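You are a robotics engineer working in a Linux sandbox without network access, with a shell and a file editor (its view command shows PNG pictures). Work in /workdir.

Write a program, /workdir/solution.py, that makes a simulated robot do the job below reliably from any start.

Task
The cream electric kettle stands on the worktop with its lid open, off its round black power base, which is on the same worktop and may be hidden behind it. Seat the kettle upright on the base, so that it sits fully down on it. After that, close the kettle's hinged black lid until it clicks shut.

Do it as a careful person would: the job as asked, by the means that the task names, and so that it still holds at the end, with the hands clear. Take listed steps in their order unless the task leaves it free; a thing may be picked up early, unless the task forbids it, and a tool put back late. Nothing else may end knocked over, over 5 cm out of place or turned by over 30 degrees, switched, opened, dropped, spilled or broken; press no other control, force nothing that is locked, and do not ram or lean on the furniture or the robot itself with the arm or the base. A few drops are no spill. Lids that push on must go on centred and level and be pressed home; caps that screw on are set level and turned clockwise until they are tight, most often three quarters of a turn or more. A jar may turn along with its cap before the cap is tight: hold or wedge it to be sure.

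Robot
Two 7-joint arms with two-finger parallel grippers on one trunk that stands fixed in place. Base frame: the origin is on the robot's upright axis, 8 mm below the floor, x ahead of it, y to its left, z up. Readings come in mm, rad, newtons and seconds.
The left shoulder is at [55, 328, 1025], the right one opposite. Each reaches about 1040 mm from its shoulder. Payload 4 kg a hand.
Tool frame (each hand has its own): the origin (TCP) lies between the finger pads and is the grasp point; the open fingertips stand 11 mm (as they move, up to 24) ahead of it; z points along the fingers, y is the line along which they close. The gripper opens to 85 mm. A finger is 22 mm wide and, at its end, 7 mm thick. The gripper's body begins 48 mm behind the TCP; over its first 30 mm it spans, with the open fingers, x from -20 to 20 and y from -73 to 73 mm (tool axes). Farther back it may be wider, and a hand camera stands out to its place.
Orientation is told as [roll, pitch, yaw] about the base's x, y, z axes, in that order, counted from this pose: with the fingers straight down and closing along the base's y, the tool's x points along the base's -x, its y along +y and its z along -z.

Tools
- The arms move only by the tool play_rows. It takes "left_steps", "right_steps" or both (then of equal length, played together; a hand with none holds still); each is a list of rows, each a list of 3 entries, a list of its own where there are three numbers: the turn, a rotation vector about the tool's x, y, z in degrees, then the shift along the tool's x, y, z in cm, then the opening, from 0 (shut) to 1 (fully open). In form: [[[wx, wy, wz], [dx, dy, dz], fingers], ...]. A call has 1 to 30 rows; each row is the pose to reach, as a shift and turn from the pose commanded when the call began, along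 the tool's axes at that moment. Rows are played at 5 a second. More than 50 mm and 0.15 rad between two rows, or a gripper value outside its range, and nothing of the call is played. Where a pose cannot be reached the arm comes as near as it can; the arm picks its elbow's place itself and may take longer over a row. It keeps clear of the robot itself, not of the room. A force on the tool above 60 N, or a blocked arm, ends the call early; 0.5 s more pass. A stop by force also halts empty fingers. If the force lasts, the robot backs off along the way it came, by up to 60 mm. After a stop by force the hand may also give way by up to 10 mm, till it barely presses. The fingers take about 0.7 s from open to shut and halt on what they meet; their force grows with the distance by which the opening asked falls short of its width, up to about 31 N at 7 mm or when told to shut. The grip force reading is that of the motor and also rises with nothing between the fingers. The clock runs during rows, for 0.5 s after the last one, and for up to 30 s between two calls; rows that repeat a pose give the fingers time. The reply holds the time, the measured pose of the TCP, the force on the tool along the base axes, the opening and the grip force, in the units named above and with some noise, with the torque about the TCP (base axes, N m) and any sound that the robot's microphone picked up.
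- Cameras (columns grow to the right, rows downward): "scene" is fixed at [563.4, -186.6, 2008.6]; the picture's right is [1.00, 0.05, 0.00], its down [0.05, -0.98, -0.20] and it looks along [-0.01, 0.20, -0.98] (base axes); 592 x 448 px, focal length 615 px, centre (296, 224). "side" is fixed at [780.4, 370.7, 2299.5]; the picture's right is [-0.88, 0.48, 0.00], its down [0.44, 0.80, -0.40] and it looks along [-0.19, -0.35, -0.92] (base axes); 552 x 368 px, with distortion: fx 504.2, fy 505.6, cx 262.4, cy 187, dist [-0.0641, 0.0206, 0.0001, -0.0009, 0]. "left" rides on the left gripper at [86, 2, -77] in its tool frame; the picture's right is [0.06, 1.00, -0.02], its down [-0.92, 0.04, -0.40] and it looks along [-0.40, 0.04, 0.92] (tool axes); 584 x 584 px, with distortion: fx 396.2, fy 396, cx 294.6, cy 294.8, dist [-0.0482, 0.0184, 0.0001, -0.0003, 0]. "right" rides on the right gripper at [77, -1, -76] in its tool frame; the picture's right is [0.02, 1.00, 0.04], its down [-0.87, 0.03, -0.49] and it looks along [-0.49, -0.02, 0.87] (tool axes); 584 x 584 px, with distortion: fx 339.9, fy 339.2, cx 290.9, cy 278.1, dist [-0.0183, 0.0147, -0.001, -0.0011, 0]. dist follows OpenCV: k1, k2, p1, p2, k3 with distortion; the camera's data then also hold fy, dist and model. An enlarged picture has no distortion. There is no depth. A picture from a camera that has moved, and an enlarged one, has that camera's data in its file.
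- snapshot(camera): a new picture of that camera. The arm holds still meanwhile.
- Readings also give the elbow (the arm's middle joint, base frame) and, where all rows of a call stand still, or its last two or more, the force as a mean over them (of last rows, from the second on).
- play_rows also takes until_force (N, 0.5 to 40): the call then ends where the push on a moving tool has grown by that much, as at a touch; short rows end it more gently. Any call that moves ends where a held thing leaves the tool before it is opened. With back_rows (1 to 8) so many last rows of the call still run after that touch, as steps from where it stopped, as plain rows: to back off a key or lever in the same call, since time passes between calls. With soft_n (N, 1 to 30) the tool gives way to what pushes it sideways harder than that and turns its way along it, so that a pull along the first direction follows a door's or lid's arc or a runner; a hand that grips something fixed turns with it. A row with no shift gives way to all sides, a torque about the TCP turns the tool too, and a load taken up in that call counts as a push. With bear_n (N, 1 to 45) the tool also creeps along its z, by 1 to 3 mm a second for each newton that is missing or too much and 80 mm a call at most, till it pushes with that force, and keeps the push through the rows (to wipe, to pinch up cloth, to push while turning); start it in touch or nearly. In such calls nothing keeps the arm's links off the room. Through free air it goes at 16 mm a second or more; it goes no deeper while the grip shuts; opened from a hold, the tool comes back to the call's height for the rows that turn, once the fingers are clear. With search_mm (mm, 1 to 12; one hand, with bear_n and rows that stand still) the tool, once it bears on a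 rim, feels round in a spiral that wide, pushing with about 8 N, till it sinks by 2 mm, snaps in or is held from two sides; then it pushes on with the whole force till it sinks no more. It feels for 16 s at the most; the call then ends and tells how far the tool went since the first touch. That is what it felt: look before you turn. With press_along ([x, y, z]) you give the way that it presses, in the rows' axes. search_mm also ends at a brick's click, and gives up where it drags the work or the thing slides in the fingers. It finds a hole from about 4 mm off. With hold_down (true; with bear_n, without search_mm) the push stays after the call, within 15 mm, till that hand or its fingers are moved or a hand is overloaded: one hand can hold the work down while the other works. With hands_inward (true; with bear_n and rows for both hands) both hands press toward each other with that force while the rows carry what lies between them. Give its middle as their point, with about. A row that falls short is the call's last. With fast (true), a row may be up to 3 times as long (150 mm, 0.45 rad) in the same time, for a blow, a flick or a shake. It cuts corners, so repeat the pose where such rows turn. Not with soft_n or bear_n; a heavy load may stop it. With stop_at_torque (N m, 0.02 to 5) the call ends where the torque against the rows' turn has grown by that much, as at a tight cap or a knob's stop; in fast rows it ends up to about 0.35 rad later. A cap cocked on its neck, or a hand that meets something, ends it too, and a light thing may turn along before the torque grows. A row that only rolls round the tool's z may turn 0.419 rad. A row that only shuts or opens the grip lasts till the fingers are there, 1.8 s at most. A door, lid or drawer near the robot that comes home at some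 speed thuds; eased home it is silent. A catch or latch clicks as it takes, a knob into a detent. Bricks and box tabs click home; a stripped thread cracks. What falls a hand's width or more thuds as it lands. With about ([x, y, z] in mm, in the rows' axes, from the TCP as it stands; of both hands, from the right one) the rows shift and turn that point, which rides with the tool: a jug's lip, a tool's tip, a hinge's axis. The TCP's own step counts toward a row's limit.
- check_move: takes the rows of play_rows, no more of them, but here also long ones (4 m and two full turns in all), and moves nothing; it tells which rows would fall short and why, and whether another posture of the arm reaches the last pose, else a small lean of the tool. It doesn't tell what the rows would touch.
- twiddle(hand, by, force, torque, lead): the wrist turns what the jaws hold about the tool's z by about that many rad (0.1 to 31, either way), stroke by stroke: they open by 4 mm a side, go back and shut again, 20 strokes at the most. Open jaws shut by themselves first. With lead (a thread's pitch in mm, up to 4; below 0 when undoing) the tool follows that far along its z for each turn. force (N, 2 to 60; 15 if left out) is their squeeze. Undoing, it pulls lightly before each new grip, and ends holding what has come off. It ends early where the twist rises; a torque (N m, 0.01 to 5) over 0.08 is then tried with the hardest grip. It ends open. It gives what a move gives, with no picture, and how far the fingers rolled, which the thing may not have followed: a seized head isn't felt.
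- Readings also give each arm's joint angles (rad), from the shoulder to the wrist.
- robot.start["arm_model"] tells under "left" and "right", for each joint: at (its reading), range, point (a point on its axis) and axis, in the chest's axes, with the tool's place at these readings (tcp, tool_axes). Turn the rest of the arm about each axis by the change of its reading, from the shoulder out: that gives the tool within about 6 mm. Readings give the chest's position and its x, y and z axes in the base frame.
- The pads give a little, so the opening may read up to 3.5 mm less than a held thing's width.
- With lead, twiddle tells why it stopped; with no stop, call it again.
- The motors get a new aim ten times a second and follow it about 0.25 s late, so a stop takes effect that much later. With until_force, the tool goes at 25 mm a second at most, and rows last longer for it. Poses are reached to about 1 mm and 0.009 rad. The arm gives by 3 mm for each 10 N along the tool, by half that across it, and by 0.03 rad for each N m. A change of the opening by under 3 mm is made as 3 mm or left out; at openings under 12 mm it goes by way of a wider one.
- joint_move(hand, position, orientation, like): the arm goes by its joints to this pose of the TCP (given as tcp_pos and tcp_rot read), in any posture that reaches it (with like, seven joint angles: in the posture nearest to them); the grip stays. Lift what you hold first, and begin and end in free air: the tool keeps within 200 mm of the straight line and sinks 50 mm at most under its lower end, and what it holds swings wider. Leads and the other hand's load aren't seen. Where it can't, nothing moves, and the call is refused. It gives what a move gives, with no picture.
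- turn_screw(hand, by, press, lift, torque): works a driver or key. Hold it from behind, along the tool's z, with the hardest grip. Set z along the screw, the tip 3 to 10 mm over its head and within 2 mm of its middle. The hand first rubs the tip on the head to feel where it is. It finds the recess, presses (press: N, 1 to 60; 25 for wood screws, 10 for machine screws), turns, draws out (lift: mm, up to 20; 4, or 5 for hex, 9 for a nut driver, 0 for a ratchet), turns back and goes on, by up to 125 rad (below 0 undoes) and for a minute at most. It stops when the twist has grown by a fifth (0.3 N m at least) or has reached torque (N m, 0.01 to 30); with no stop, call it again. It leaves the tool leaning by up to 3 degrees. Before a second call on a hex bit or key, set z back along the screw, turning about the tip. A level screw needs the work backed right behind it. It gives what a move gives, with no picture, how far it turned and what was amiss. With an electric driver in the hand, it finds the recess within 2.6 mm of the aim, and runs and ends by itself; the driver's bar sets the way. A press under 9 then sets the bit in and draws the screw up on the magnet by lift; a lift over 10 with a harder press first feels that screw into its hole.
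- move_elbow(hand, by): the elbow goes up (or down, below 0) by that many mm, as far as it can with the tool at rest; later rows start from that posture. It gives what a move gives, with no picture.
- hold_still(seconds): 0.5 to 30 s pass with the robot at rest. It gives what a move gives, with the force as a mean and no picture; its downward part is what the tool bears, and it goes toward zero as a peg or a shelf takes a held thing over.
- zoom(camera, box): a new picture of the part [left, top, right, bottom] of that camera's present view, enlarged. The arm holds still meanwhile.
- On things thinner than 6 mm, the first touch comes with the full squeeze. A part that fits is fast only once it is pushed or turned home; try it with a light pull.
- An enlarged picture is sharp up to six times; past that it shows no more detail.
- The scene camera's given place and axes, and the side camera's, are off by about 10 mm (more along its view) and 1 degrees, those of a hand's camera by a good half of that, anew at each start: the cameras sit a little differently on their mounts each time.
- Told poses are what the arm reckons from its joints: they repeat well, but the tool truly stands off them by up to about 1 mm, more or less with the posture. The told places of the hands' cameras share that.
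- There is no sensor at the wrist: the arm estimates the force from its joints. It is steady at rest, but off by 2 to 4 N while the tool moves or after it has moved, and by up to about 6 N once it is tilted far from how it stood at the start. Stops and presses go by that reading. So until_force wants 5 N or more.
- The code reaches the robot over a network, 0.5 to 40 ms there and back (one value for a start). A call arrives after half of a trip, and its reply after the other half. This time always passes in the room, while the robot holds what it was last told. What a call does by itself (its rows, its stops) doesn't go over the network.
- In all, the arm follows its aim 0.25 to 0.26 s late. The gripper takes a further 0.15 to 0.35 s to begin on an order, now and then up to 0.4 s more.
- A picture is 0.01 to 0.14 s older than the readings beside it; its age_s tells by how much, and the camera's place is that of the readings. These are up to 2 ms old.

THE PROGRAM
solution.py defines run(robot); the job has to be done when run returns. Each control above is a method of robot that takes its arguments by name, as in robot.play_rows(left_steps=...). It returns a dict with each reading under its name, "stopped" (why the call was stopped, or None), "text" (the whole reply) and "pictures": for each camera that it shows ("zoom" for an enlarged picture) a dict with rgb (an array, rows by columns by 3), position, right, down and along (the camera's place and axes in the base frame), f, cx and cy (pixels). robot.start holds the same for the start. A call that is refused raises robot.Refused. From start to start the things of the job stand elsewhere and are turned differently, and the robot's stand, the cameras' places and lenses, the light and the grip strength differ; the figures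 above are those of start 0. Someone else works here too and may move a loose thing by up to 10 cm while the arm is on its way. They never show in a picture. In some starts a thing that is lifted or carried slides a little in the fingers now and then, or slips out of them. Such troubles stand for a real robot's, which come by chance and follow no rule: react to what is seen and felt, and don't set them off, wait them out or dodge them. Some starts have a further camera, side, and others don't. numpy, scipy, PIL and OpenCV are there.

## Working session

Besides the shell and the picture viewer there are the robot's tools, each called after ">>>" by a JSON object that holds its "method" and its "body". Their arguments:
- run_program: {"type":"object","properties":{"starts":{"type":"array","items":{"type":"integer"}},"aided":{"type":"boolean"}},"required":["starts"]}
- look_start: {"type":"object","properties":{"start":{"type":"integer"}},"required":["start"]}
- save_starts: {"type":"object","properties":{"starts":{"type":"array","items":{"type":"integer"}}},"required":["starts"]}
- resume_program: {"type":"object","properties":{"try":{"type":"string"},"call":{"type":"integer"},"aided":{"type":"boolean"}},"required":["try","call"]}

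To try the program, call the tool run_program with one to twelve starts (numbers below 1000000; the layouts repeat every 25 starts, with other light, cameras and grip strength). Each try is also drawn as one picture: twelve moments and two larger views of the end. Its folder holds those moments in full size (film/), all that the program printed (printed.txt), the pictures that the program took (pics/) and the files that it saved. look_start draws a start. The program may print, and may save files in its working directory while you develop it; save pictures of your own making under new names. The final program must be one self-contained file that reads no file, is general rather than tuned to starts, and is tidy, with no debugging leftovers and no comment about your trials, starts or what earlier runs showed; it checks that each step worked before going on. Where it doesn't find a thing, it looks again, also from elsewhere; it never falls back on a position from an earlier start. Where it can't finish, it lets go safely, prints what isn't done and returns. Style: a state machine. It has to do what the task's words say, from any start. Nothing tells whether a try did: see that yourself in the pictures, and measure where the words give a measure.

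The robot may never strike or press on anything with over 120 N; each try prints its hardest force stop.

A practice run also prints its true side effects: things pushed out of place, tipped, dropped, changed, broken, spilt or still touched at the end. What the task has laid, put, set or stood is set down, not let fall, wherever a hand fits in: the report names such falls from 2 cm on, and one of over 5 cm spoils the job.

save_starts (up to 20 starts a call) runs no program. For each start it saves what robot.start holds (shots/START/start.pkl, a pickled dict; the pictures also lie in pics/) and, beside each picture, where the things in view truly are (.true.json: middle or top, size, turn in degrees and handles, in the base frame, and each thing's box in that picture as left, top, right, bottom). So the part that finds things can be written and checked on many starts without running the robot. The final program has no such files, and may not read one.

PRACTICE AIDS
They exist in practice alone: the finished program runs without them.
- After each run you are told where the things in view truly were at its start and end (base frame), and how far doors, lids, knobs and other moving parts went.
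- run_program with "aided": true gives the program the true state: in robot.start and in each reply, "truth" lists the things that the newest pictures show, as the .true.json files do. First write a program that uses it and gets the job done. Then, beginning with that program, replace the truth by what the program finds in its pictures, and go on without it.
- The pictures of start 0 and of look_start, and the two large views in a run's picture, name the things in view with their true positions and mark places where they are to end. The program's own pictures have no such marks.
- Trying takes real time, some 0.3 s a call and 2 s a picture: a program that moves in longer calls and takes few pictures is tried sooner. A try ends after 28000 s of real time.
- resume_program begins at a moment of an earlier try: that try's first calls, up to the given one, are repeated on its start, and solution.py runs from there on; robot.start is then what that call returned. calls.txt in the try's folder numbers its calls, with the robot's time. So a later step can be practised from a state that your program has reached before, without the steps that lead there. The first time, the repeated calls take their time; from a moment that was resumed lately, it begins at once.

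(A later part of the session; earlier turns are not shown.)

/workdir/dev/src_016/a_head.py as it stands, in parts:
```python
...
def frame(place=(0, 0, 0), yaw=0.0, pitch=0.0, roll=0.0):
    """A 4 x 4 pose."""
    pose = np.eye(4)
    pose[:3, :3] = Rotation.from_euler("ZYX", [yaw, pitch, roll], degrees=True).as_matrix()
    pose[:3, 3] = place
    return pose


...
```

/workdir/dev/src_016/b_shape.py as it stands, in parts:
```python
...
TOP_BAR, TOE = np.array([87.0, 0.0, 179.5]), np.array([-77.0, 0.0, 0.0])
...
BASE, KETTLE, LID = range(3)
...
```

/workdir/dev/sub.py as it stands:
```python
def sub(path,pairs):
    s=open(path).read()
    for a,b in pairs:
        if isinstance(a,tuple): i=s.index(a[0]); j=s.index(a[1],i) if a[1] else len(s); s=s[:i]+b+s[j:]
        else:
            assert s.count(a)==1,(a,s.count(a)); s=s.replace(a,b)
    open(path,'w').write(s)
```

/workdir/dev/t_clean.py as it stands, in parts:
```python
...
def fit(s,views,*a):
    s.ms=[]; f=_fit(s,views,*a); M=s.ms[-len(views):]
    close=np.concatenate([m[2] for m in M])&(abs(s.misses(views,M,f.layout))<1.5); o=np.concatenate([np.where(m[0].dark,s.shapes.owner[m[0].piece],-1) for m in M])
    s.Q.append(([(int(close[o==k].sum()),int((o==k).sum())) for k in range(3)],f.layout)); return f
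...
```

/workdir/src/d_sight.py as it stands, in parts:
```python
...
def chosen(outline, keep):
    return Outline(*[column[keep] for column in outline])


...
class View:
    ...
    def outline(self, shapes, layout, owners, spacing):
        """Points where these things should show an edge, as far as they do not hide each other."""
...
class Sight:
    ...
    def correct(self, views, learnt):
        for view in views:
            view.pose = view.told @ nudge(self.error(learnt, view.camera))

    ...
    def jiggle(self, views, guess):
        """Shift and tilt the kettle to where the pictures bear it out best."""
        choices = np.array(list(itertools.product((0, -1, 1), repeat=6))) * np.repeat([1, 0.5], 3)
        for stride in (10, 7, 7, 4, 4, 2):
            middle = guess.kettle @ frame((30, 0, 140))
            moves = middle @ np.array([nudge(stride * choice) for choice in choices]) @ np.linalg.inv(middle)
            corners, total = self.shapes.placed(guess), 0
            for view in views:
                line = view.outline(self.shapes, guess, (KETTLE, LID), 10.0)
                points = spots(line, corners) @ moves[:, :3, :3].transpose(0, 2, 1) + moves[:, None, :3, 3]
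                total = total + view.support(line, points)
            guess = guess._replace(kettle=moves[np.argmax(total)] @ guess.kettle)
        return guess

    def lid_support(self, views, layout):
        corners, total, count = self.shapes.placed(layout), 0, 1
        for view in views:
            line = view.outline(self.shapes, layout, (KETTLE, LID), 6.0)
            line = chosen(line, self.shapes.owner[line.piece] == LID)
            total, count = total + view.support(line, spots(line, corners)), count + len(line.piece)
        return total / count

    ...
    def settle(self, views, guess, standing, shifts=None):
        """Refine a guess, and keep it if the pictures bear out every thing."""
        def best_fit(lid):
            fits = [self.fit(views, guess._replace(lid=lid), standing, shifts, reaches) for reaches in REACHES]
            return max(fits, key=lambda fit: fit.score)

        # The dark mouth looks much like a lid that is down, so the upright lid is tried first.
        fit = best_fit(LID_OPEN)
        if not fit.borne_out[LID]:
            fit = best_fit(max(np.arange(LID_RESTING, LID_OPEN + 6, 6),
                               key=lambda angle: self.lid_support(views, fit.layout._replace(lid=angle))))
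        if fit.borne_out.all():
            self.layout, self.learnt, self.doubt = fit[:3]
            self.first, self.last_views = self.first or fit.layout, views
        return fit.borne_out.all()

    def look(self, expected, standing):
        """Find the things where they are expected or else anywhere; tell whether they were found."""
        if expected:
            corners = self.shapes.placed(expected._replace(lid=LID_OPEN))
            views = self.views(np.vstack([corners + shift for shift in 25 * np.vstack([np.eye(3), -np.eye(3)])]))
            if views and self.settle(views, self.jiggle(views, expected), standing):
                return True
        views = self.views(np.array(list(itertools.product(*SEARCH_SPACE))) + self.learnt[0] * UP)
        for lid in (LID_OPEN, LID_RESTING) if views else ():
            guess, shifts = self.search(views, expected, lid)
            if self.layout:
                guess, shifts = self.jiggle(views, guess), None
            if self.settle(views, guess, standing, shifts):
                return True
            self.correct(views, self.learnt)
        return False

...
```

```bash
cd /workdir && cat src/c_arm.py src/e_plan.py; cat dev/t_clean.py; cat dev/t_replay.py; cat mk.sh
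```

```text
# -------------------------------------------------------------------- arms

# Hand poses have x along the fingers, y across the jaws and z toward the camera.
TOOL_AXES = np.array([[0.0, 0.0, 1.0], [0.0, -1.0, 0.0], [1.0, 0.0, 0.0]])
TOOL_AT_ZERO = np.diag([-1.0, 1.0, -1.0])
FULL_OPENING = 85.0
HAND_BALLS = np.array([
    (-70, 0, 0, 26), (-105, 0, 0, 42), (-155, 0, 0, 48), (-205, 0, 0, 48), (-255, 0, 0, 50),
    (-309, 0, 0, 58), (-120, 0, -50, 26), (-165, 22, 58, 30), (-165, -22, 58, 30),
    (-85, 0, 86, 28)], float)
WEIGHTS = np.array([19.4, 19.6, 11.7, 9.3])  # N, lumped at elbow, wrist, TCP and kettle


def ball_joint(turn, sign):
    """A rotation as three turns about z, y and z; the middle one has the given sign."""
    return (np.arctan2(sign * turn[1, 2], sign * turn[0, 2]), sign * np.arccos(np.clip(turn[2, 2], -1.0, 1.0)),
            np.arctan2(sign * turn[2, 1], -sign * turn[2, 0]))


class Arm:
    """One arm: its kinematics, its bulk and its moves."""

    def __init__(self, robot, side):
        self.robot, self.side = robot, side
        self.sign = 1.0 if side == "left" else -1.0
        model = robot.start["arm_model"][side]
        chest = frame(robot.start["chest position"])
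        chest[:3, :3] = np.transpose(robot.start["chest axes"])
        self.at = np.array(model["at"])
        self.range = np.array(model["range"])
        self.points = apply(chest, model["point"])
        self.axes = unit(np.array(model["axis"]) @ chest[:3, :3].T)
        self.hand = frame(apply(chest, model["tcp"]))
        self.hand[:3, :3] = chest[:3, :3] @ np.transpose(model["tool_axes"]) @ TOOL_AXES
        self.shoulder, elbow, wrist = self.points[[1, 3, 5]]
        self.upper = np.linalg.norm(elbow - self.shoulder)
        self.fore = np.linalg.norm(wrist - elbow)
        self.hand_length = np.linalg.norm(self.hand[:3, 3] - wrist)
        self.reply = robot.start
        self.opening = min(self.width, FULL_OPENING)
        self.aim = self.pose

    @property
    def pose(self):
        pose = frame(self.reply[self.side + "_tcp_pos"])
        turn = Rotation.from_euler("xyz", self.reply[self.side + "_tcp_rot"]).as_matrix()
        pose[:3, :3] = turn @ TOOL_AT_ZERO @ TOOL_AXES
        return pose

    @property
    def joints(self):
        return np.array(self.reply[self.side + "_joint angles"])

    @property
    def width(self):
        return self.reply[self.side + "_grip_width"]

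    @property
    def load(self):
        return -self.reply[self.side + "_wrist_force"][2]

    @property
    def clicked(self):
        return "click" in str(self.reply.get("heard"))

    def forward(self, joints):
        """The hand's pose, and the joints' places and axes, at these angles."""
        chain, places, axes = np.eye(4), [], []
        turns = Rotation.from_rotvec(self.axes * (joints - self.at)[:, None]).as_matrix()
        for point, axis, turn in zip(self.points, self.axes, turns):
            places.append(apply(chain, point))
            axes.append(chain[:3, :3] @ axis)
            link = np.eye(4)
            link[:3, :3], link[:3, 3] = turn, point - turn @ point
            chain = chain @ link
        return chain @ self.hand, np.array(places), np.array(axes)

    def spare_reach(self, pose):
        wrist = apply(pose, (-self.hand_length, 0, 0))
        return self.upper + self.fore - np.linalg.norm(wrist - self.shoulder)

    def posture(self, pose, swing=0.0):
        """Joint angles for a hand pose, or None; the elbow is on top, or swung aside by `swing`."""
        wrist = apply(pose, (-self.hand_length, 0, 0)) - self.shoulder
        for _ in range(3):
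            span = min(np.linalg.norm(wrist), self.upper + self.fore - 1.0)
            cosine = (span ** 2 - self.upper ** 2 - self.fore ** 2) / (2 * self.upper * self.fore)
            bend = np.arccos(np.clip(cosine, -1.0, 1.0))
            rise = np.arctan2(self.fore * np.sin(bend), self.upper + self.fore * np.cos(bend))
            bearing, stoop = np.arctan2(wrist[1], wrist[0]), np.arctan2(np.hypot(*wrist[:2]), wrist[2]) - rise
            upper = Rotation.from_rotvec(np.radians(swing) * unit(wrist)) * Rotation.from_euler("ZY", [bearing, stoop])
            joints = np.array([*ball_joint(upper.as_matrix(), np.sign(stoop)), bend, 0.0, 0.0, 0.0])
            joints[[0, 2]] *= np.sign([self.axes[0] @ UP, self.axes[2] @ (self.points[3] - self.shoulder)])
            straight, _, axes = self.forward(joints)
            basis = np.column_stack([np.cross(axes[5], axes[4]), axes[5], axes[4]])
            joints[4:] = ball_joint(basis.T @ pose[:3, :3] @ straight[:3, :3].T @ basis, -1.0)
            joints[6] *= np.sign(axes[6] @ axes[4])
            miss = pose[:3, 3] - self.forward(joints)[0][:3, 3]
            wrist = wrist + miss
        inside = np.all(joints > self.range[:, 0] + 0.1) and np.all(joints < self.range[:, 1] - 0.1)
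        return joints if inside and np.linalg.norm(miss) < 3.0 else None

    def shoulder_torque(self, joints, kettle):
        """What the shoulder's motor bears (N m) in this posture, with the kettle at that place."""
        hand, places, axes = self.forward(joints)
        levers = np.array([places[3], places[5], hand[:3, 3], kettle]) - places[1]
        return abs(np.cross(WEIGHTS @ levers, UP) @ axes[1]) / 1000.0

    def balls(self, joints=None):
        """Balls (x, y, z, radius) that fill the fingers, the hand and the arm."""
        hand, places, _ = self.forward(self.joints if joints is None else joints)
        half = self.width / 2
        finger = np.array([(10, half + 4, 0, 14), (-8, half + 5, 0, 15),
                           (-30, half + 14, 0, 19), (-60, half / 2 + 33, 0, 25)])
        balls = np.vstack([finger, finger * (1, -1, 1, 1), HAND_BALLS])
        balls[:, :3] = apply(hand, balls[:, :3])
        links = np.vstack([np.linspace(places[1], places[3], 7), np.linspace(places[3], places[5], 6)])
        return np.vstack([balls, np.column_stack([links, np.full(len(links), 55.0)])])

    def rows(self, poses):
        """Rows of play_rows that lead through these hand poses."""
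        rows = []
        for pose in poses:
            step = np.linalg.inv(self.aim) @ pose
            turn = TOOL_AXES @ Rotation.from_matrix(step[:3, :3]).as_rotvec(degrees=True)
            shift = TOOL_AXES @ step[:3, 3] / 10.0
            rows.append([turn.tolist(), shift.tolist(), self.opening / FULL_OPENING])
        return rows

    def note(self, reply, aim):
        """Take in the reply to a move; tell whether the move ran to its end."""
        self.reply = reply
        done = not reply["stopped"] and "out of reach" not in reply["text"]
        self.aim = aim if done else self.pose
        return done

    def follow(self, poses, **options):
        for first in range(0, len(poses), 30):
            part = poses[first:first + 30]
            reply = self.robot.play_rows(**{self.side + "_steps": self.rows(part)}, **options)
            if not self.note(reply, part[-1]):
                return False
        return True

    def glide(self, goal, pace=12.0, about=np.eye(4), **options):
        """Move with a soft start and end, so that the frame `about` of the hand goes straight."""
        a, b = self.aim @ about, goal @ about
        count = steps(a, b, pace, pace / 3) + 1
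        shares = (1 - np.cos(np.pi * np.arange(1, count + 1) / count)) / 2
        back = np.linalg.inv(about)
        return self.follow([between(a, b, share) @ back for share in shares], **options)

    def grip(self, opening):
        self.opening = opening
        self.follow([self.aim] * 3)

    def hop(self, pose, joints):
        """A short move by the joints, into the given posture."""
        turn = Rotation.from_matrix(pose[:3, :3] @ TOOL_AXES @ TOOL_AT_ZERO).as_euler("xyz")
        reply = self.robot.joint_move(hand=self.side, position=pose[:3, 3].tolist(),
                                      orientation=turn.tolist(), like=joints.tolist())
        if not self.note(reply, pose):
            raise Setback("the %s arm was stopped on its way" % self.side)

    def swing(self, angle):
        """Swing the elbow to this angle with the hand at rest, unless the wrist would have to flip."""
        goal = self.posture(self.aim, angle)
        change = np.inf if goal is None else np.abs(goal - self.joints).max()
        if change < 2.4:
            for joints in np.linspace(self.joints, goal, 1 + round(change / 0.25))[1:]:
                self.hop(self.aim, joints)


# ---------------------------------------------------------------- planning

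HOOK_OPENING, LOOSE_OPENING = 50.0, 39.0
STANDOFF = 100.0
FIRST_LIFT, TURN_LIFT, CARRY_LIFT, CORD_LIFT = 12.0, 15.0, RIM_HEIGHT + 13.0, RIM_HEIGHT + 32.0
RUN_IN = 90.0
BASE_BERTH = 225.0  # from the kettle's axis to the base's, so that its switch misses the rim
CORD_BERTH = 88.0  # from the kettle's axis to a cord that its foot must miss
SHOULDER_STRENGTH = 36.3  # N m
# Poses of the left hand (place, yaw, pitch, roll) that overlook the worktop; it waits in the first.
LOOKOUTS = [((430, 270, 1290), -42, 20, 0), ((430, 320, 1220), -60, 24, 70),
            ((400, 210, 1260), -22, 27, -70), ((470, 210, 1400), -38, 35, 0)]

# Angles between fingers and bar at which the hand fits, and how well each holds.
HOOKS = {70: 38, 82: 35, 94: 27, 104: 20, 110: 8}
# The kettle's weight would cock the jaws on the bar, so they are shut already cocked by as much.
COCKED = frame(TOP_BAR, pitch=11) @ frame(-TOP_BAR)

# A way to move the kettle: the hand's pose in its frame, where it ends, the elbow's swing there,
# whether that is on the base, and a cord that is in the way.
Move = namedtuple("Move", "worth arm grip goal swing onto_base cord", defaults=(None, 0, False, None))


def lookout(arm, number=0):
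    place, yaw, pitch, roll = LOOKOUTS[number]
    return frame(np.multiply(place, (1, arm.sign, 1)), yaw * arm.sign, pitch, roll * arm.sign)


def hook(offset):
    """The hand on the handle's top bar, in the kettle's frame, jaws closing vertically.

    At offset 0 the fingers would point along the bar; the camera is on the outer side.
    """
    bar = TOP_BAR + (0.3 * max(0.0, abs(offset) - 90), 0, 0)
    return frame(bar, 180 + offset, 0, -90 * np.sign(offset)) @ frame((-5, 0, 0))


def entry(kettle, move):
    """The hand's pose in the handle before it is cocked."""
    return kettle @ np.linalg.inv(COCKED) @ move.grip


def arrival(move):
    """Where the kettle comes down: at the goal, or beside a cord that lies across it."""
    if move.cord is None:
        return move.goal
    return shifted(move.goal, apply(frame(yaw=move.cord.bearing), (move.cord.distance - CORD_BERTH, 0, 0)))


def gate(move):
    """Where the kettle has ended its turn and the elbow swings aside; its arrival, if it need not."""
    toward = unit((move.goal[:3, 3] - move.arm.shoulder) * (1, 1, 0))
    return shifted(arrival(move), -RUN_IN * toward * bool(move.swing))


def backed(pose, by):
    return pose @ frame((-by, 0, 0))


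def upright(pose, height):
    return frame((*pose[:2, 3], height), angles(pose)[0])


def droop(kettle):
    """How far the lowest point of the kettle's foot lies under its middle."""
    return -TOE[0] * np.sin(np.radians(lean(kettle)))


def ball_gap(a, b):
    return np.min(np.linalg.norm(a[:, None, :3] - b[:, :3], axis=2) - a[:, 3:] - b[:, 3])


class Planner:
    """Chooses grips and ways that the arms can manage without meeting anything."""

    def __init__(self, arms, sight):
        self.arms, self.sight = arms, sight
        self.waiting = {arm: arm.balls(arm.posture(lookout(arm))) for arm in arms}

    def solids(self):
        """Boxes to keep out of: all but the lane in which kettle and base were found."""
        far, top = np.inf, self.sight.learnt[0]
        if self.sight.layout is None:
            return [((520, -far, -far), (far, far, top + 360))]
        kettle, base = self.sight.first.kettle[:3, 3], self.sight.first.base
        back = max(base[0] + 100, self.sight.layout.base[0] + 100, kettle[0] + 350)
        return [((420, -far, -far), (base[0] - 190, far, top + 40)),
                ((420, -far, -far), (far, far, top - 20)),
                ((590, -far, -far), (far, min(kettle[1] - 185, base[1] - 150), top + 360)),
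                ((base[0] - 20, base[1] + 150, -far), (far, far, top + 190)),
                ((back, -far, -far), (far, far, far))]

    def room(self, arm, joints, layout):
        """The least gap from an arm in this posture to the solids, the other arm and the layout's kettle."""
        balls = arm.balls(joints)
        others = [waiting for other, waiting in self.waiting.items() if other is not arm]
        gaps = [np.linalg.norm(balls[:, :3] - np.clip(balls[:, :3], low, high), axis=1) - balls[:, 3]
                for low, high in self.solids()]
        return min(np.min(gaps), ball_gap(balls, np.vstack(others + ([kettle_balls(layout)] if layout else []))))

    def ease(self, arm, poses, swing=0.0, layout=None):
        """How easily an arm holds all these poses, up to 40; not above 0 where it cannot."""
        least = min(40.0, *[arm.spare_reach(pose) - 6.0 for pose in poses])
        for pose in poses:
            joints = arm.posture(pose, swing) if least > 0 else None
            if joints is None:
                return 0.0
            play = np.minimum(joints - arm.range[:, 0], arm.range[:, 1] - joints)[[0, 1, 4, 5, 6]].min()
            least = min(least, 200 * (play - 0.1), 200 * (-joints[5] - 0.1), 2 * self.room(arm, joints, layout))
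        return least

    def leg(self, arm, a, b, gap):
        """Hops from a to b that keep that gap, or None."""
        count = steps(a, b, 150, 35)
        hops, before = [], arm.joints if a is arm.aim else arm.posture(a)
        for share in np.arange(1, count + 1) / count:
            pose = between(a, b, share)
            joints = arm.posture(pose)
            if joints is None or any(self.room(arm, posture, self.sight.layout) < gap
                                     for posture in np.linspace(before, joints, 8)[1:]):
                return None
            hops.append((pose, joints))
            before = joints
        return hops

    def route(self, arm, goal):
        """Hops that take an empty hand to the goal."""
        def exits(pose):
            return [[], [backed(pose, 100)], [shifted(pose, 120 * UP)], [shifted(backed(pose, 100), 220 * UP)],
                    [shifted(pose, (-60, 90 * arm.sign, 110)), shifted(pose, (-200, 190 * arm.sign, 170))]]

        joints = arm.posture(goal)
        if joints is None:
            raise Setback("the %s arm cannot reach its goal" % arm.side)
        room = min(self.room(arm, posture, self.sight.layout) for posture in (arm.joints, joints))
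        ways = [[arm.aim] + out + middle + into[::-1] + [goal]
                for out, middle, into in itertools.product(exits(arm.aim), ([], [lookout(arm)]), exits(goal))]
        ways.sort(key=lambda way: sum(apart(a, b)[0] + 30 for a, b in zip(way, way[1:])))
        for gap, way in itertools.product(np.unique(np.minimum(room - 3, (8, 25)))[::-1], ways):
            legs = list(itertools.takewhile(bool, (self.leg(arm, a, b, gap) for a, b in zip(way, way[1:]))))
            if len(legs) == len(way) - 1:
                return sum(legs, [])
        raise Setback("the %s arm has no free way" % arm.side)

    def spare_strength(self, move, kettle, swing):
        joints = move.arm.posture(kettle @ move.grip, swing)
        return 0.0 if joints is None else SHOULDER_STRENGTH - move.arm.shoulder_torque(joints, kettle[:3, 3])

    def handling(self, move, kettle):
        """The move, worth no more than taking or leaving the kettle there with its grip is easy."""
        inside = entry(kettle, move)
        way_in = self.ease(move.arm, [inside, backed(inside, STANDOFF)], move.swing)
        cocking = self.ease(move.arm, [kettle @ move.grip], move.swing)
        if kettle is not move.goal:
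            cocking = max(cocking, 5.0)  # at a pinch the kettle can be taken with the jaws level
        return move._replace(worth=min(move.worth, way_in, cocking))

    def landings(self, hold):
        """Ways for this hold to end on the base; neither handle nor switch may point at the wall."""
        found = []
        for yaw in range(105, 241, 9):
            goal = frame(self.sight.layout.base + SEAT_HEIGHT * UP, yaw)
            # Far out, the shoulder bears the kettle only with the elbow swung aside.
            for swing in (0, 30, -30, 45, -45, 60, -60):
                move = self.handling(hold._replace(goal=goal, swing=swing, onto_base=True, cord=self.sight.cord), goal)
                if move.worth <= 0 or self.ease(move.arm, [arrival(move) @ move.grip], swing) <= 0:
                    continue
                strength = 22 * min(self.spare_strength(move, place, swing) for place in (goal, arrival(move)))
                liking = 1 - abs(yaw - 180) / 700 - abs(swing) / 400
                found.append(move._replace(worth=min(move.worth, strength) * liking))
                if strength > 40:
                    break
        return [move for move in found if move.worth > 0]

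    def best(self, start, moves):
        """The most worthy of these moves whose whole way from start is free, or None."""
        for move in sorted(moves, key=lambda move: -move.worth):
            way = [between(start, gate(move), share) @ move.grip for share in np.linspace(0.2, 1, 6)]
            if (move.worth > 0 and self.ease(move.arm, way) > 0 and self.spare_strength(move, gate(move), 0) > 0
                    and all(self.ease(move.arm, way[-1:], share * move.swing) > 0 for share in (0.5, 0.75, 1))):
                return move
        return None

    def seating(self, start, holds, landings):
        picks = [self.handling(hold, start).worth for hold in holds]
        return self.best(start, [move._replace(worth=min(pick, move.worth) + 0.1 * max(pick, move.worth))
                                 for pick, moves in zip(picks, landings) if pick > 0 for move in moves])

    def next_move(self):
        """Onto the base if that is easy, else a turn on the worktop that makes it so."""
        start = self.sight.layout.kettle
        holds = [Move(worth, arm, COCKED @ hook(side * offset))
                 for arm in self.arms for offset, worth in HOOKS.items() for side in (1, -1)]
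        landings = [self.landings(hold) for hold in holds]
        options = [self.seating(start, holds, landings)]
        if options[0] is None or options[0].worth < 15:
            picks = [self.handling(hold, start) for hold in holds]
            for yaw in range(75, 226, 15):
                turned = frame(self.turning_place(), yaw)
                turn = self.best(start, [self.handling(pick._replace(goal=turned), turned)
                                         for pick in picks if pick.worth > 0])
                after = turn and self.seating(turned, holds, landings)
                if after:
                    options.append(turn._replace(worth=0.5 * min(turn.worth, after.worth) + 0.1 * after.worth))
        if not any(options):
            raise Setback("handle or base is out of reach")
        return max(filter(None, options), key=lambda move: move.worth)

    def turning_place(self):
        """Where the kettle stood at first, unless the base has come too near."""
        base, kettle, _ = self.sight.layout
        free = np.linalg.norm(self.sight.first.kettle[:3, 3] - base) > BASE_BERTH
        return upright(self.sight.first.kettle if free else kettle, base[2])[:3, 3]

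    def stroke(self, strokes):
        """The arm and the stroke (a free hand pose and one on the lid) that suit each other best."""
        def worth(option):
            arm, (start, end) = option
            ease = min(self.ease(arm, [start], layout=self.sight.layout), self.ease(arm, [end]), 30.0)
            distance, turn = apart(arm.aim, start)
            return ease / (1 + distance / 2000 + turn / 1000)

        best = max(itertools.product(self.arms, strokes), key=worth)
        if worth(best) <= 0:
            raise Setback("the lid is out of reach")
        return best


# t_clean.py RUN TRACERUN LAST : replay the looks of a clean run from its pictures
exec(open('/workdir/dev/off.py').read())
run=sys.argv[1]; S,_=open_run(sys.argv[2])
files=iter(sorted(glob.glob(f'/workdir/runs/{run}/pics/*_zoom.png')))
groups=[]
for k,g in itertools.groupby([l.split() for l in open(f'/workdir/runs/{run}/calls.txt')],key=lambda l:l[3]):
    g=list(g)
    if k=='zoom': groups.append((int(g[0][0]),[next(files) for _ in g]))
def pic(f):
    p=json.load(open(f[:-3]+'json')); p['rgb']=cv2.imread(f)[:,:,::-1]; return p
_fit,_match=Sight.fit,Sight.match
def match(s,*a):
    m=_match(s,*a); s.ms.append(m); return m
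def fit(s,views,*a):
    s.ms=[]; f=_fit(s,views,*a); M=s.ms[-len(views):]
    close=np.concatenate([m[2] for m in M])&(abs(s.misses(views,M,f.layout))<1.5); o=np.concatenate([np.where(m[0].dark,s.shapes.owner[m[0].piece],-1) for m in M])
    s.Q.append(([(int(close[o==k].sum()),int((o==k).sum())) for k in range(3)],f.layout)); return f
Sight.fit,Sight.match=fit,match
txt=lambda L:'base %s ket %s %s lid %.0f'%(L.base,L.kettle[:3,3],angles(L.kettle),L.lid)
grip=None; standing=True; n=len(S.cameras)
for call,fs in groups:
    if call>int(sys.argv[3]): break
    P=[pic(f) for f in fs]; hands={}; balls=[]
    for c,p in zip(S.cameras,P):
        if c in S.mounts:
            arm,m=S.mounts[c]; h=hands[c]=camera_pose(p)@np.linalg.inv(m); arm.reply=dict(arm.reply); arm.reply[c+'_grip_width']=26 if grip and grip[0]==c else 50
            j=arm.posture(h); balls.append(arm.balls(j if j is not None else arm.posture(h,30)))
    E=S.layout
    if grip and np.linalg.norm(hands[grip[0]][:3,3]-grip[2][:3,3])<140 and (hands[grip[0]]@np.linalg.inv(grip[1]))[2,3]>S.learnt[0]+4: E=E._replace(kettle=hands[grip[0]]@np.linalg.inv(grip[1])); standing=False
    k=iter(range(0,len(P),n))
    def views(region):
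        i=next(k,len(P)-n); return [View(c,p,S.error(S.learnt,c),np.vstack(balls),region.mean(0)) for c,p in zip(S.cameras,P[i:])]
    S.views=views; S.Q=[]; keep=(S.learnt,S.doubt,S.layout and tuple(S.layout)); ok=S.look(E,standing)
    print(call,len(P),ok,len(S.Q),[q for q,l in S.Q if l is S.layout],txt(S.layout) if ok else '')
    if not ok or len(P)>n:
        pickle.dump(dict(P=P,balls=np.vstack(balls),E=tuple(E),keep=keep,standing=standing),open('/workdir/dev/hard_%s_%d.pkl'%(run,call),'wb'))
        print('     expected',txt(E))
        for q,l in S.Q[:4]: print('       ',q,txt(l))
    if ok:
        grip=None
        for c,h in hands.items():
            if np.linalg.norm(apply(S.layout.kettle,TOP_BAR)-h[:3,3])<40:
                g=np.linalg.inv(S.layout.kettle)@h
                if S.layout.kettle[2,3]<S.learnt[0]+3: g=frame(TOP_BAR,pitch=11)@frame(-TOP_BAR)@g
                grip=(c,g,h)
# t_replay.py SRC OUT runs...
import sys
exec(open('/workdir/dev/off.py').read().replace('/workdir/src/','/workdir/%s/'%sys.argv[1]))
_match,_fit=Sight.match,Sight.fit
def match(s,*a):
    m=_match(s,*a); s.ms.append(m); return m
def fit(s,views,*a):
    s.ms=[]; f=_fit(s,views,*a); M=s.ms[-len(views):]
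    close=np.concatenate([m[2] for m in M])&(abs(s.misses(views,M,f.layout))<1.5); o=np.concatenate([np.where(m[0].dark,s.shapes.owner[m[0].piece],-1) for m in M])
    s.q[id(f.layout)]=(f.layout,[(int(close[o==k].sum()),int((o==k).sum())) for k in range(3)]); return f
Sight.match,Sight.fit=match,fit
out=[]
for run in sys.argv[3:]:
    skip=('side',) if run.endswith('-') else (); S,files=open_run(run.rstrip('-'))
    for i,f in enumerate(files):
        d=pickle.load(open(f,'rb')); k=iter(range(len(d['rec']))); S.q={}
        S.views=lambda region: mkviews(S,d,min(next(k,9),len(d['rec'])-1),skip)
        E=d['expected'] and S.layout and Layout(*d['expected'])._replace(base=S.layout.base)
        t=time.process_time(); ok=S.look(E,d['standing'])
        out.append((run,i,ok,S.q[id(S.layout)][1] if ok else None,S.layout and tuple(S.layout),d['truth'],time.process_time()-t))
pickle.dump(out,open('/tmp/%s.pkl'%sys.argv[2],'wb'))
#!/bin/bash
# mk.sh [trace|crutch]
cd /workdir; cat src/a_head.py src/b_shape.py src/c_arm.py src/d_sight.py src/e_plan.py src/f_job.py > solution.py
[ "$1" = trace ] && cat dev/trace.py >> solution.py
[ "$1" = crutch ] && sed 's/^CRUTCH=False/CRUTCH=True/' dev/trace.py >> solution.py
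python3 -c "import ast;ast.parse(open('solution.py').read())"; wc -l solution.py
```

```bash
cd /workdir && export OMP_NUM_THREADS=1 && rm -rf src_041 && cp -r src src_041 && python3 - <<'EOF'
exec(open('dev/sub.py').read())
sub('src/d_sight.py',[
("""                line = view.outline(self.shapes, guess, (KETTLE, LID), 10.0)
                points""","""                line = view.outline(self.shapes, guess, (BASE, KETTLE, LID), 10.0)
                line = chosen(line, self.shapes.owner[line.piece] != BASE)
                points"""),
("""            if views and self.settle(views, self.jiggle(views, expected), standing):
                return True
""","""            for guess in self.guesses(views, expected) if views else ():
                if self.settle(views, guess, standing):
                    return True
"""),
("""    def lid_support(self, views, layout):""","""    def guesses(self, views, expected):
        \"\"\"Layouts near the expected one; in a hand the kettle may have swung about its handle's top bar.\"\"\"
        yield self.jiggle(views, expected)
        yield expected
        for yaw in (18, -18):
            yield self.jiggle(views, expected._replace(kettle=expected.kettle @ frame(TOP_BAR, yaw) @ frame(-TOP_BAR)))

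    def lid_support(self, views, layout):"""),
("""            self.first, self.last_views = self.first or fit.layout, views
        return""","""            self.first, self.last_views = self.first or fit.layout, views
        self.correct(views, self.learnt)
        return"""),
("""                return True
            self.correct(views, self.learnt)
        return False""","""                return True
        return False"""),
])
EOF
cat dev/off.py | head -40; time python3 dev/t_clean.py 041_start608238 042_start608238 410 2>&1 | cut -c1-200
```

```text
import pickle,types,json,glob,time,sys,warnings
for n in ('a_head','b_shape','c_arm','d_sight'): exec(compile(open('/workdir/src/%s.py'%n).read(),'/workdir/src/%s.py'%n,'exec'))
np.set_printoptions(precision=1,suppress=True,linewidth=200)
def truth_layout(tr,old=None):
    base,ket,lid=old if old else (None,None,None)
    for x in tr:
        if x['name']=='kettle':
            a=np.radians(x['yaw']); ket=frame(np.array([x['centre'][0],x['centre'][1],x['foot_top_z'][0]])-31.5*np.array([np.cos(a),np.sin(a),0]),x['yaw'])
        if x['name']=='kettle lid': lid=x['now']
        if x['name']=='kettle base' and 'top' in x: base=np.array(x['top'])-16.6*UP
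    return Layout(base,ket,lid)
def draw(S,last=None,out='/workdir/pics/m.png',s=1.5,cols=2):
    views,matches,layout=last or S.last; ims=[]; C=S.shapes.placed(layout)
    for v,(line,edge,found) in zip(views,matches):
        im=cv2.cvtColor(np.uint8(np.clip(v.light*220,0,255)),cv2.COLOR_GRAY2BGR); im=cv2.resize(im,None,fx=s,fy=s,interpolation=cv2.INTER_CUBIC)
        m=cv2.resize(v.clear,im.shape[1::-1],interpolation=0)==0; im[m,0]=np.minimum(im[m,0].astype(int)+50,255)
        at,far=v.project(spots(line,C)); miss=np.abs(np.sum((at-edge)*line.normal,1)*far/v.focal)
        for p,f,e,d in zip(at,found,miss,line.dark):
            c=((0,255,0) if d else (255,255,0)) if f and e<1.5 else ((0,0,255) if d else (255,0,255))
            cv2.circle(im,tuple(int(x) for x in np.rint((p+.5)*s-.5)),1,c,-1)
        ims.append(im)
    w=max(i.shape[1] for i in ims);h=max(i.shape[0] for i in ims); cols=min(cols,len(ims))
    W=np.zeros((h*((len(ims)+cols-1)//cols),w*cols,3),'uint8')
    for i,m in enumerate(ims): W[h*(i//cols):h*(i//cols)+m.shape[0],w*(i%cols):w*(i%cols)+m.shape[1]]=m
    cv2.imwrite(out,W)
def errs(L,T):
    return 'base %s ket %s yaw %.1f lean %.1f lid %.1f'%(L.base-T.base,L.kettle[:3,3]-T.kettle[:3,3],wrap(angles(L.kettle)[0]-angles(T.kettle)[0]),lean(L.kettle),L.lid-T.lid)
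def open_run(run):
    R=types.SimpleNamespace(start=pickle.load(open(f'/workdir/runs/{run}/start.pkl','rb')))
    return Sight(R,[Arm(R,s) for s in('left','right')]),sorted(glob.glob(f'/workdir/runs/{run}/look*.pkl'))
def mkviews(S,d,k=0,skip=()):
    r=d['rec'][k]
    return [View(c,p,S.error(S.learnt,c),d['balls'],r['middle']) for c,p,_ in r['shots'] if c not in skip]
11 4 True 2 [[(441, 474), (456, 597), (203, 260)]] base [893.6  71.7 925.4] ket [620.6  87.9 925.4] [0.7 0.  0. ] lid 82
21 4 True 2 [[(427, 449), (556, 701), (232, 273)]] base [891.1  69.2 919.7] ket [619.   85.3 919.7] [0.8 0.  0. ] lid 82
35 4 True 2 [[(435, 467), (491, 640), (225, 263)]] base [891.4  69.  919.5] ket [619.6  85.4 919.5] [0.7 0.  0. ] lid 82
48 4 True 2 [[(422, 448), (526, 691), (218, 266)]] base [891.3  69.  919.4] ket [619.8  85.4 919.4] [0.7 0.  0. ] lid 82
53 4 True 2 [[(377, 401), (504, 655), (120, 157)]] base [891.3  68.9 919.4] ket [571.1  99.3 919.4] [1.2 0.  0. ] lid 82
59 4 True 2 [[(373, 414), (489, 648), (176, 221)]] base [891.3  68.9 919.4] ket [571.   99.6 919.4] [1.1 0.  0. ] lid 82
64 4 True 2 [[(332, 367), (413, 554), (140, 174)]] base [891.4  68.9 919.4] ket [571.   99.8 919.4] [1. 0. 0.] lid 82
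69 4 True 2 [[(331, 369), (300, 420), (115, 146)]] base [891.4  68.9 919.4] ket [570.9  99.7 919.4] [1.1 0.  0. ] lid 82
77 4 True 2 [[(327, 357), (309, 423), (121, 149)]] base [891.6  68.9 919.3] ket [570.3  99.4 932.2] [ 0.8  0.3 -0.1] lid 82
82 4 True 2 [[(320, 342), (371, 477), (131, 155)]] base [891.8  68.8 919.3] ket [568.3  98.  957.6] [ 1.1  0.7 -0.1] lid 82
87 4 True 4 [[(343, 372), (250, 359), (115, 154)]] base [891.6  68.6 919.3] ket [677.1 100.4 942.7] [ 36.8 -10.5   0.5] lid 3
92 4 True 4 [[(334, 373), (263, 385), (103, 132)]] base [891.6  68.5 919.3] ket [677.7  99.6 957.9] [37.3  0.1 -0.2] lid 3
97 8 True 4 [[(270, 303), (222, 280), (128, 155)]] base [891.6  68.3 919.3] ket [740.6 116.3 943.4] [ 51.  -11.9   2.1] lid 3
     expected base [891.6  68.5 919.3] ket [749.4  77.2 958.6] [70.3  0.4  0.3] lid 3
        [(269, 301), (201, 255), (8, 176)] base [891.6  68.3 919.3] ket [740.7 116.2 943.5] [ 51.3 -11.9   2. ] lid 87
        [(268, 300), (203, 254), (9, 180)] base [891.6  68.4 919.3] ket [740.6 116.3 943.5] [ 51.2 -12.    2.1] lid 91
        [(270, 303), (222, 280), (128, 155)] base [891.6  68.3 919.3] ket [740.6 116.3 943.4] [ 51.  -11.9   2.1] lid 3
        [(270, 302), (221, 278), (126, 154)] base [891.6  68.3 919.3] ket [740.6 116.3 943.4] [ 51.  -11.9   2.1] lid 3
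106 8 True 4 [[(276, 306), (214, 277), (128, 158)]] base [891.7  68.4 919.3] ket [740.6 116.4 943.4] [ 50.9 -11.8   2.1] lid 3
     expected base [891.6  68.3 919.3] ket [741.3 116.2 943.4] [ 51.1 -11.9   1.9] lid 3
        [(277, 305), (193, 256), (19, 166)] base [891.8  68.3 919.3] ket [740.7 116.1 943.4] [ 51.1 -11.7   2. ] lid 79
        [(277, 305), (194, 256), (19, 166)] base [891.7  68.3 919.3] ket [740.7 116.  943.5] [ 51.1 -11.7   2. ] lid 79
        [(276, 306), (214, 277), (128, 158)] base [891.7  68.4 919.3] ket [740.6 116.4 943.4] [ 50.9 -11.8   2.1] lid 3
        [(276, 306), (214, 277), (128, 158)] base [891.7  68.4 919.3] ket [740.6 116.4 943.4] [ 50.9 -11.8   2.1] lid 3
117 4 True 4 [[(274, 297), (207, 266), (121, 148)]] base [891.9  68.4 919.4] ket [740.9 115.9 943.4] [ 51.1 -11.8   1.9] lid 3
128 4 True 20 [[(417, 444), (416, 544), (136, 171)]] base [891.8  68.3 919.4] ket [668.7  79.9 920.2] [52.   0.1  0. ] lid 3
139 4 True 4 [[(420, 446), (453, 605), (175, 215)]] base [891.7  68.1 919.3] ket [668.8  79.8 919.8] [51.9  0.   0. ] lid 3
149 4 True 4 [[(383, 411), (504, 650), (164, 204)]] base [891.7  68.1 919.2] ket [668.9  79.8 919.4] [52. -0.  0.] lid 3
163 4 True 4 [[(364, 396), (521, 665), (163, 209)]] base [891.6  68.3 919.2] ket [668.8  80.2 919.7] [51.9 -0.1  0. ] lid 3
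173 4 True 4 [[(437, 472), (474, 632), (173, 211)]] base [891.6  68.3 919.2] ket [668.7  79.9 919.9] [52.   0.   0.1] lid 2
178 4 True 4 [[(434, 461), (519, 662), (158, 198)]] base [891.6  68.4 919.3] ket [668.7  80.  919.9] [52.   0.   0.1] lid 3
183 4 True 4 [[(405, 433), (436, 575), (129, 167)]] base [891.5  68.4 919.3] ket [668.8  80.1 919.8] [51.9  0.   0.1] lid 1
188 4 True 4 [[(392, 422), (301, 436), (120, 147)]] base [891.5  68.4 919.3] ket [668.8  80.  919.7] [51.8 -0.   0. ] lid 3
196 4 True 4 [[(369, 399), (249, 369), (109, 137)]] base [891.5  68.3 919.3] ket [667.8  76.9 934.8] [51.6  0.6 -0.3] lid 3
201 4 True 4 [[(360, 384), (260, 365), (109, 141)]] base [891.5  68.3 919.3] ket [666.6  76.3 957.2] [51.4  0.4  0. ] lid 2
206 4 True 4 [[(274, 303), (325, 379), (88, 128)]] base [891.6  68.2 919.3] ket [728.   54.  964.1] [91.1  3.8  6.2] lid 2
211 8 True 16 [[(230, 243), (272, 323), (94, 137)]] base [891.9  68.  919.3] ket [752.6  35.3 957.5] [97.5 -1.7  8.8] lid 3
     expected base [891.6  68.2 919.3] ket [833.3  59.1 959.6] [132.7  -0.   -0.3] lid 2
        [(191, 203), (118, 406), (27, 215)] base [891.6  68.2 919.3] ket [787.1  50.8 950.2] [113.7  -6.5   5.9] lid 78
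        [(191, 203), (117, 400), (26, 212)] base [891.7  68.2 919.3] ket [787.   50.7 950.3] [113.5  -6.5   5.8] lid 75
        [(192, 204), (130, 391), (33, 208)] base [891.7  68.1 919.3] ket [787.7  49.5 950.6] [114.2  -5.8   6.4] lid 66
        [(191, 203), (130, 394), (29, 208)] base [891.7  68.1 919.3] ket [787.7  49.6 950.7] [114.2  -5.8   6.4] lid 66
220 8 True 4 [[(217, 236), (240, 295), (98, 143)]] base [891.9  67.9 919.3] ket [752.3  35.  955.5] [97.3 -1.8  8.7] lid 3
     expected base [891.9  68.  919.3] ket [752.   34.9 955.7] [97.5 -1.8  8.9] lid 3
        [(213, 233), (252, 299), (13, 176)] base [891.8  67.9 919.3] ket [752.1  35.2 955.1] [97.8 -2.1  9.5] lid 81
        [(213, 233), (257, 304), (14, 176)] base [891.9  67.9 919.3] ket [752.2  35.  954.9] [97.8 -2.   9.4] lid 85
        [(216, 236), (240, 294), (96, 142)] base [891.9  67.9 919.3] ket [752.3  35.  955.5] [97.3 -1.8  8.7] lid 3
        [(217, 236), (240, 295), (98, 143)] base [891.9  67.9 919.3] ket [752.3  35.  955.5] [97.3 -1.8  8.7] lid 3
231 8 True 4 [[(224, 240), (279, 332), (109, 140)]] base [891.8  68.1 919.4] ket [752.1  35.  955.3] [97.3 -1.8  8.8] lid 3
     expected base [891.9  67.9 919.3] ket [752.2  35.  955.3] [97.3 -1.8  8.7] lid 3
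        [(221, 238), (277, 326), (4, 182)] base [891.8  68.1 919.4] ket [752.3  35.4 954.6] [97.8 -2.1  9.4] lid 79
        [(221, 238), (281, 332), (8, 184)] base [891.8  68.1 919.4] ket [752.1  35.3 954.6] [97.7 -2.1  9.5] lid 85
        [(224, 240), (277, 331), (109, 139)] base [891.8  68.1 919.4] ket [752.1  35.  955.3] [97.3 -1.8  8.8] lid 3
        [(224, 240), (279, 332), (109, 140)] base [891.8  68.1 919.4] ket [752.1  35.  955.3] [97.3 -1.8  8.8] lid 3
246 8 True 20 [[(412, 433), (550, 667), (132, 165)]] base [892.1  67.9 919.3] ket [612.  59. 920.] [95.8 -0.1 -0. ] lid 3
     expected base [891.8  68.1 919.4] ket [752.1  35.  955.3] [97.3 -1.8  8.8] lid 3
        [(220, 242), (46, 666), (8, 241)] base [891.8  68.  919.4] ket [778.5  19.2 945.3] [92.1 10.4 -0.2] lid 82
        [(222, 242), (59, 654), (9, 253)] base [891.8  68.  919.4] ket [787.3  25.  940.2] [90.9  7.6 -6.4] lid 85
        [(223, 250), (54, 663), (15, 160)] base [891.8  68.  919.4] ket [777.7  17.5 947. ] [92.1 11.5  0.1] lid 14
        [(223, 250), (52, 669), (19, 171)] base [891.8  68.  919.4] ket [782.4  20.7 943.7] [91.6  9.9 -3.5] lid 18
264 4 True 4 [[(491, 527), (434, 544), (177, 223)]] base [891.8  67.9 919.2] ket [612.3  58.8 920. ] [95.8 -0.  -0.1] lid 3
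274 4 True 4 [[(461, 487), (582, 704), (165, 203)]] base [892.   68.  919.1] ket [612.1  59.  919.5] [95.8 -0.1 -0. ] lid 3
288 4 True 4 [[(469, 507), (526, 636), (166, 209)]] base [891.9  68.3 919. ] ket [612.3  59.4 919.7] [95.8 -0.2 -0.1] lid 3
299 4 True 4 [[(378, 404), (455, 540), (189, 242)]] base [891.9  68.2 918.9] ket [612.4  59.4 919.5] [95.8 -0.1 -0.1] lid 3
304 4 True 4 [[(402, 427), (451, 541), (177, 227)]] base [892.   68.1 918.9] ket [612.4  59.3 919.4] [95.8 -0.1 -0.1] lid 3
309 4 True 4 [[(462, 489), (410, 509), (162, 195)]] base [892.1  68.2 918.9] ket [612.5  59.4 919.5] [95.8 -0.1 -0.1] lid 3
314 4 True 4 [[(457, 483), (357, 452), (164, 198)]] base [892.1  68.1 918.9] ket [612.4  59.3 919.5] [95.8 -0.1 -0.1] lid 3
319 4 True 4 [[(484, 511), (230, 311), (148, 178)]] base [892.1  68.2 918.8] ket [612.3  59.4 919.6] [95.8 -0.1 -0.1] lid 3
327 4 True 4 [[(482, 507), (221, 296), (159, 185)]] base [892.1  68.2 918.8] ket [613.7  56.9 934.5] [95.6  0.7 -0.4] lid 4
332 4 True 4 [[(452, 473), (227, 300), (159, 185)]] base [892.1  68.2 918.8] ket [612.9  55.9 955.8] [95.6  0.3  0.2] lid 3
337 4 True 4 [[(381, 402), (220, 288), (150, 177)]] base [892.   68.3 918.8] ket [688.7  31.3 955.4] [107.3   0.1   0. ] lid 3
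342 4 True 4 [[(315, 327), (253, 311), (144, 169)]] base [892.1  68.3 918.8] ket [764.8   6.6 955.3] [119.3   0.2   0.1] lid 3
347 4 True 4 [[(285, 296), (250, 301), (152, 168)]] base [892.   68.2 918.9] ket [843.1 -17.4 957.2] [132.    0.3   0.1] lid 3
357 4 True 4 [[(202, 232), (241, 272), (149, 171)]] base [891.8  68.1 918.9] ket [923.6  23.4 955.4] [131.8   0.   -0.6] lid 3
362 4 True 4 [[(187, 209), (230, 250), (152, 177)]] base [891.7  68.1 919. ] ket [923.5  23.1 945.9] [131.7   3.4   0.4] lid 3
367 4 True 4 [[(165, 183), (240, 273), (161, 178)]] base [891.6  68.2 919.1] ket [914.7  35.7 944.1] [131.7   3.4   0.4] lid 3
372 4 True 4 [[(144, 162), (264, 297), (158, 177)]] base [891.7  68.2 919.1] ket [906.3  46.8 946.1] [131.5   3.7   0.2] lid 3
377 4 True 4 [[(133, 152), (264, 304), (154, 179)]] base [892.2  69.  919.1] ket [902.8  52.1 950. ] [130.6   6.   -0.2] lid 3
382 4 True 4 [[(135, 154), (269, 302), (149, 175)]] base [893.   71.1 919.2] ket [899.3  58.3 949.7] [129.6   5.9  -0.7] lid 3
387 4 True 4 [[(146, 166), (294, 317), (151, 176)]] base [892.7  77.1 919.2] ket [896.3  69.1 947.8] [130.2   4.8  -0.7] lid 3
392 4 True 4 [[(151, 168), (299, 318), (151, 176)]] base [887.5  81.8 919.2] ket [892.9  77.4 946.3] [132.2   3.7   0.2] lid 3
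397 4 True 4 [[(147, 170), (304, 318), (156, 176)]] base [881.7  87.9 919.2] ket [889.1  83.6 944.6] [132.    3.3  -0.1] lid 3
402 4 True 4 [[(220, 241), (266, 299), (151, 164)]] base [881.1  88.1 919.3] ket [917.5  27.4 950.3] [132.3  -2.6  -0.2] lid 3
real	1m38.232s
user	1m37.091s
sys	0m0.490s
```

```bash
cd /workdir && for d in runs/*/; do n=$(ls $d/look*.pkl 2>/dev/null | wc -l); [ $n -gt 0 ] && echo -n "$(basename $d):$n "; done; echo; df -h /workdir | tail -1; cat dev/trace.py; ls dev
```

```text
006_start10:20 006_start3:26 010_start0:29 010_start1:19 010_start2:19 010_start4:23 011_start0:22 011_start1:22 011_start3:34 011_start5:24 011_start6:24 011_start9:11 012_start10:24 012_start11:23 012_start12:24 012_start13:155 012_start6:26 012_start7:25 012_start8:25 012_start9:32 013_start13:36 014_start13:29 015_start25:27 015_start26:26 015_start27:25 015_start28:44 015_start29:24 015_start30:24 015_start31:2 015_start32:25 015_start33:24 015_start34:2 015_start35:24 015_start38:12 016_start31:25 016_start34:33 016_start36:22 016_start37:26 016_start38:31 016_start51:23 016_start52:24 016_start53:35 016_start59:33 016_start63:29 017_start25:41 017_start26:36 017_start27:36 017_start33:36 018_start25:24 018_start26:28 018_start27:22 018_start30:26 018_start33:26 018_start36:28 019_start30:40 019_start36:38 021_start15:29 021_start17:34 021_start18:22 024_start15:9 025_start15:14 028_start15:11 029_start15:8 031_start15:9 032_start15:24 033_start15:14 034_start15:14 035_start15:13 036_start13:26 036_start15:33 036_start17:26 039_start102:24 042_start608238:26 043_start608238:1 044_start608238:1 045_start608238:5 
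/dev/vda        252G   13G   69G  16% /


# ---- development tracing
import pickle, time
np.set_printoptions(precision=1,suppress=True,linewidth=200)
CRUTCH=False
import builtins
def print(*a):
    with open('log.txt','a') as f: builtins.print(*a,file=f)
    if str(a[0]).startswith(('Setback','The ','Not ','  PLAN')): builtins.print(*a)
def _tl(tr,old):
    base,ket,lid=old if old else (None,None,None); T={x['name']:x for x in tr}
    if 'kettle' in T:
        x=T['kettle'];a=np.radians(x['yaw']); ket=frame(np.array([x['centre'][0],x['centre'][1],x['foot_top_z'][0] if x['tilt']==0 else x['centre'][2]-98])-31.5*np.array([np.cos(a),np.sin(a),0]),x['yaw']); _tl.tilt=x['tilt']
    if 'kettle lid' in T: lid=T['kettle lid']['now']
    for x in tr:
        if x['name']=='kettle base': _tl.byaw=x['yaw']; base=np.array(x['top'])-16.6*UP if 'top' in x else np.array(x['centre'])-12*UP
    return Layout(base,ket,lid)
class _Robot:
    def __init__(s,r): s.r=r; s.start=r.start; s.Refused=r.Refused; s.shots=[]; s.T=None
    def __getattr__(s,n):
        def call(**k):
            try: L=getattr(s.r,n)(**k)
            except s.Refused as e: print('    REFUSED',n,e); raise
            if n=='zoom':
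                s.shots.append((k['camera'],L['pictures']['zoom'],L.get('truth')))
                if 'truth' in L: s.T=_tl(L['truth'],s.T)
            else:
                h=k.get('hand') or ('left' if 'left_steps' in k else 'right')
                if n=='play_rows' or L['stopped'] or L.get('heard'): print('   ',n[:4],h,L['t'],L[h+'_tcp_pos'],'F',L[h+'_wrist_force'],'w',L[h+'_grip_width'],L[h+'_grip_force'],np.array(L[h+'_joint angles']),L['stopped'] or '',L.get('heard',''),'OOR' if 'out of reach' in L['text'] else '', L['text'].split('chest axes')[-1].split('\n',1)[-1] if 'bear_n' in k else '')
            return L
        return call
_views,_look,_fit,_run,_next=Sight.views,Sight.look,Sight.fit,run,Planner.next_move
def views(s,region):
    s.robot.shots=[]; v=_views(s,region); s.rec.append(dict(shots=s.robot.shots,middle=region.mean(0))); return v
def look(s,expected=None,standing=False):
    s.rec=[]; t=time.process_time(); ok=_look(s,expected,standing); T=s.robot.T; n=s.n=getattr(s,'n',-1)+1
    pickle.dump(dict(rec=s.rec,balls=np.vstack([a.balls() for a in s.arms]),expected=expected and tuple(expected),standing=standing,truth=T and tuple(T)),open('look%02d.pkl'%n,'wb'))
    if ok: s.quality=[q for l,q in s.Q if l is s.layout][0]
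    L=s.layout if ok else s.last[2]; txt='  look %d %s x%d %s %.1fs'%(n,ok,len(s.rec),s.quality,time.process_time()-t)
    if T:
        txt+=' ERR base %s ket %s yaw %.1f lean %.1f/%s lid %.1f/%.1f'%(L.base-T.base,L.kettle[:3,3]-T.kettle[:3,3],wrap(angles(L.kettle)[0]-angles(T.kettle)[0]),lean(L.kettle),_tl.tilt,L.lid,T.lid)
        txt+=' byaw %s %s off %s'%(_tl.byaw,T.base[:2],L.kettle[:3,3]-L.base)
        if CRUTCH: s.layout=T; s.first=s.first or T; ok=True
    else: txt+=' base %s ket %s yaw %.1f lean %.1f lid %.1f'%(L.base,L.kettle[:3,3],angles(L.kettle)[0],lean(L.kettle),L.lid)
    print(txt); return ok
_match=Sight.match
def match(s,*a):
    m=_match(s,*a); s.ms.append(m); return m
def fit(s,views,*a):
    s.ms=[]; f=_fit(s,views,*a); M=s.ms[-len(views):]; s.last=(views,M,f.layout); s.Q=getattr(s,'Q',[])[-8:]
    close=np.concatenate([m[2] for m in M])&(abs(s.misses(views,M,f.layout))<1.5); o=np.concatenate([np.where(m[0].dark,s.shapes.owner[m[0].piece],-1) for m in M])
    s.quality=[(int(close[o==k].sum()),int((o==k).sum())) for k in range(3)]; s.Q.append((f.layout,s.quality)); s.last=(0,0,f.layout); return f
Sight.match,Sight.fit=match,fit
def next_move(s,*a):
    t=time.process_time(); m=_next(s,*a); print('  PLAN %.1f'%m.worth,m.arm.side,'offset %.0f'%wrap(angles(m.grip)[0]-180),'from',s.sight.layout.kettle[:3,3],'%.0f'%angles(s.sight.layout.kettle)[0],'to',m.goal[:3,3],'%.0f'%angles(m.goal)[0],'swing',m.swing,'%.1fs'%(time.process_time()-t)); return m
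Sight.views,Sight.look,Planner.next_move=views,look,next_move
_cord=Sight.likeliest_cord
def cord(s,v):
    c=_cord(s,v); print('  PLAN cord %d %d %.2f'%c); return c
Sight.likeliest_cord=cord
def _state(name):
    f=getattr(Job,name)
    def g(s): print(name.upper()); return f(s)
    g.__name__=name; setattr(Job,name,g)
for _n in 'unfold survey clear_cord approach grasp lift carry lower release tip_lid press_lid finish recover give_up'.split(): _state(_n)
def run(robot):
    pickle.dump({k:v for k,v in robot.start.items()},open('start.pkl','wb')); _run(_Robot(robot))
cam.py
crop.py
crop2.py
crop3.py
e1.py
e2.py
e3.py
e4.py
exp1.py
exp2.py
exp3.py
exp4.py
exp5.py
exp6.py
exp7.py
exp8.py
exp9.py
hard_041_start608238_106.pkl
hard_041_start608238_211.pkl
hard_041_start608238_220.pkl
hard_041_start608238_231.pkl
hard_041_start608238_246.pkl
hard_041_start608238_97.pkl
job0.py
kin.py
leans.sh
lib0.py
margins.py
mkstate.py
model3.py
off.py
resume_head.py
rimtest.py
shape1.py
shape2.py
sight_truth.py
sliptest.py
solution_020.py
solution_038.py
solution_041.py
src_016
src_pinch
state15.py
state15a.py
state15b.py
state608.py
sub.py
t1.py
t_clean.py
t_cord.py
t_cord0.py
t_cordplan.py
t_cordplan2.py
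t_force.py
t_lay.py
t_mc.py
t_mc0.py
t_mem.py
t_plan.py
t_prop.py
t_reach.py
t_replay.py
t_rsum.py
t_show.py
t_swiv.py
t_torque.py
t_why.py
t_why2.py
t_why3.py
trace.py
xs.py
```

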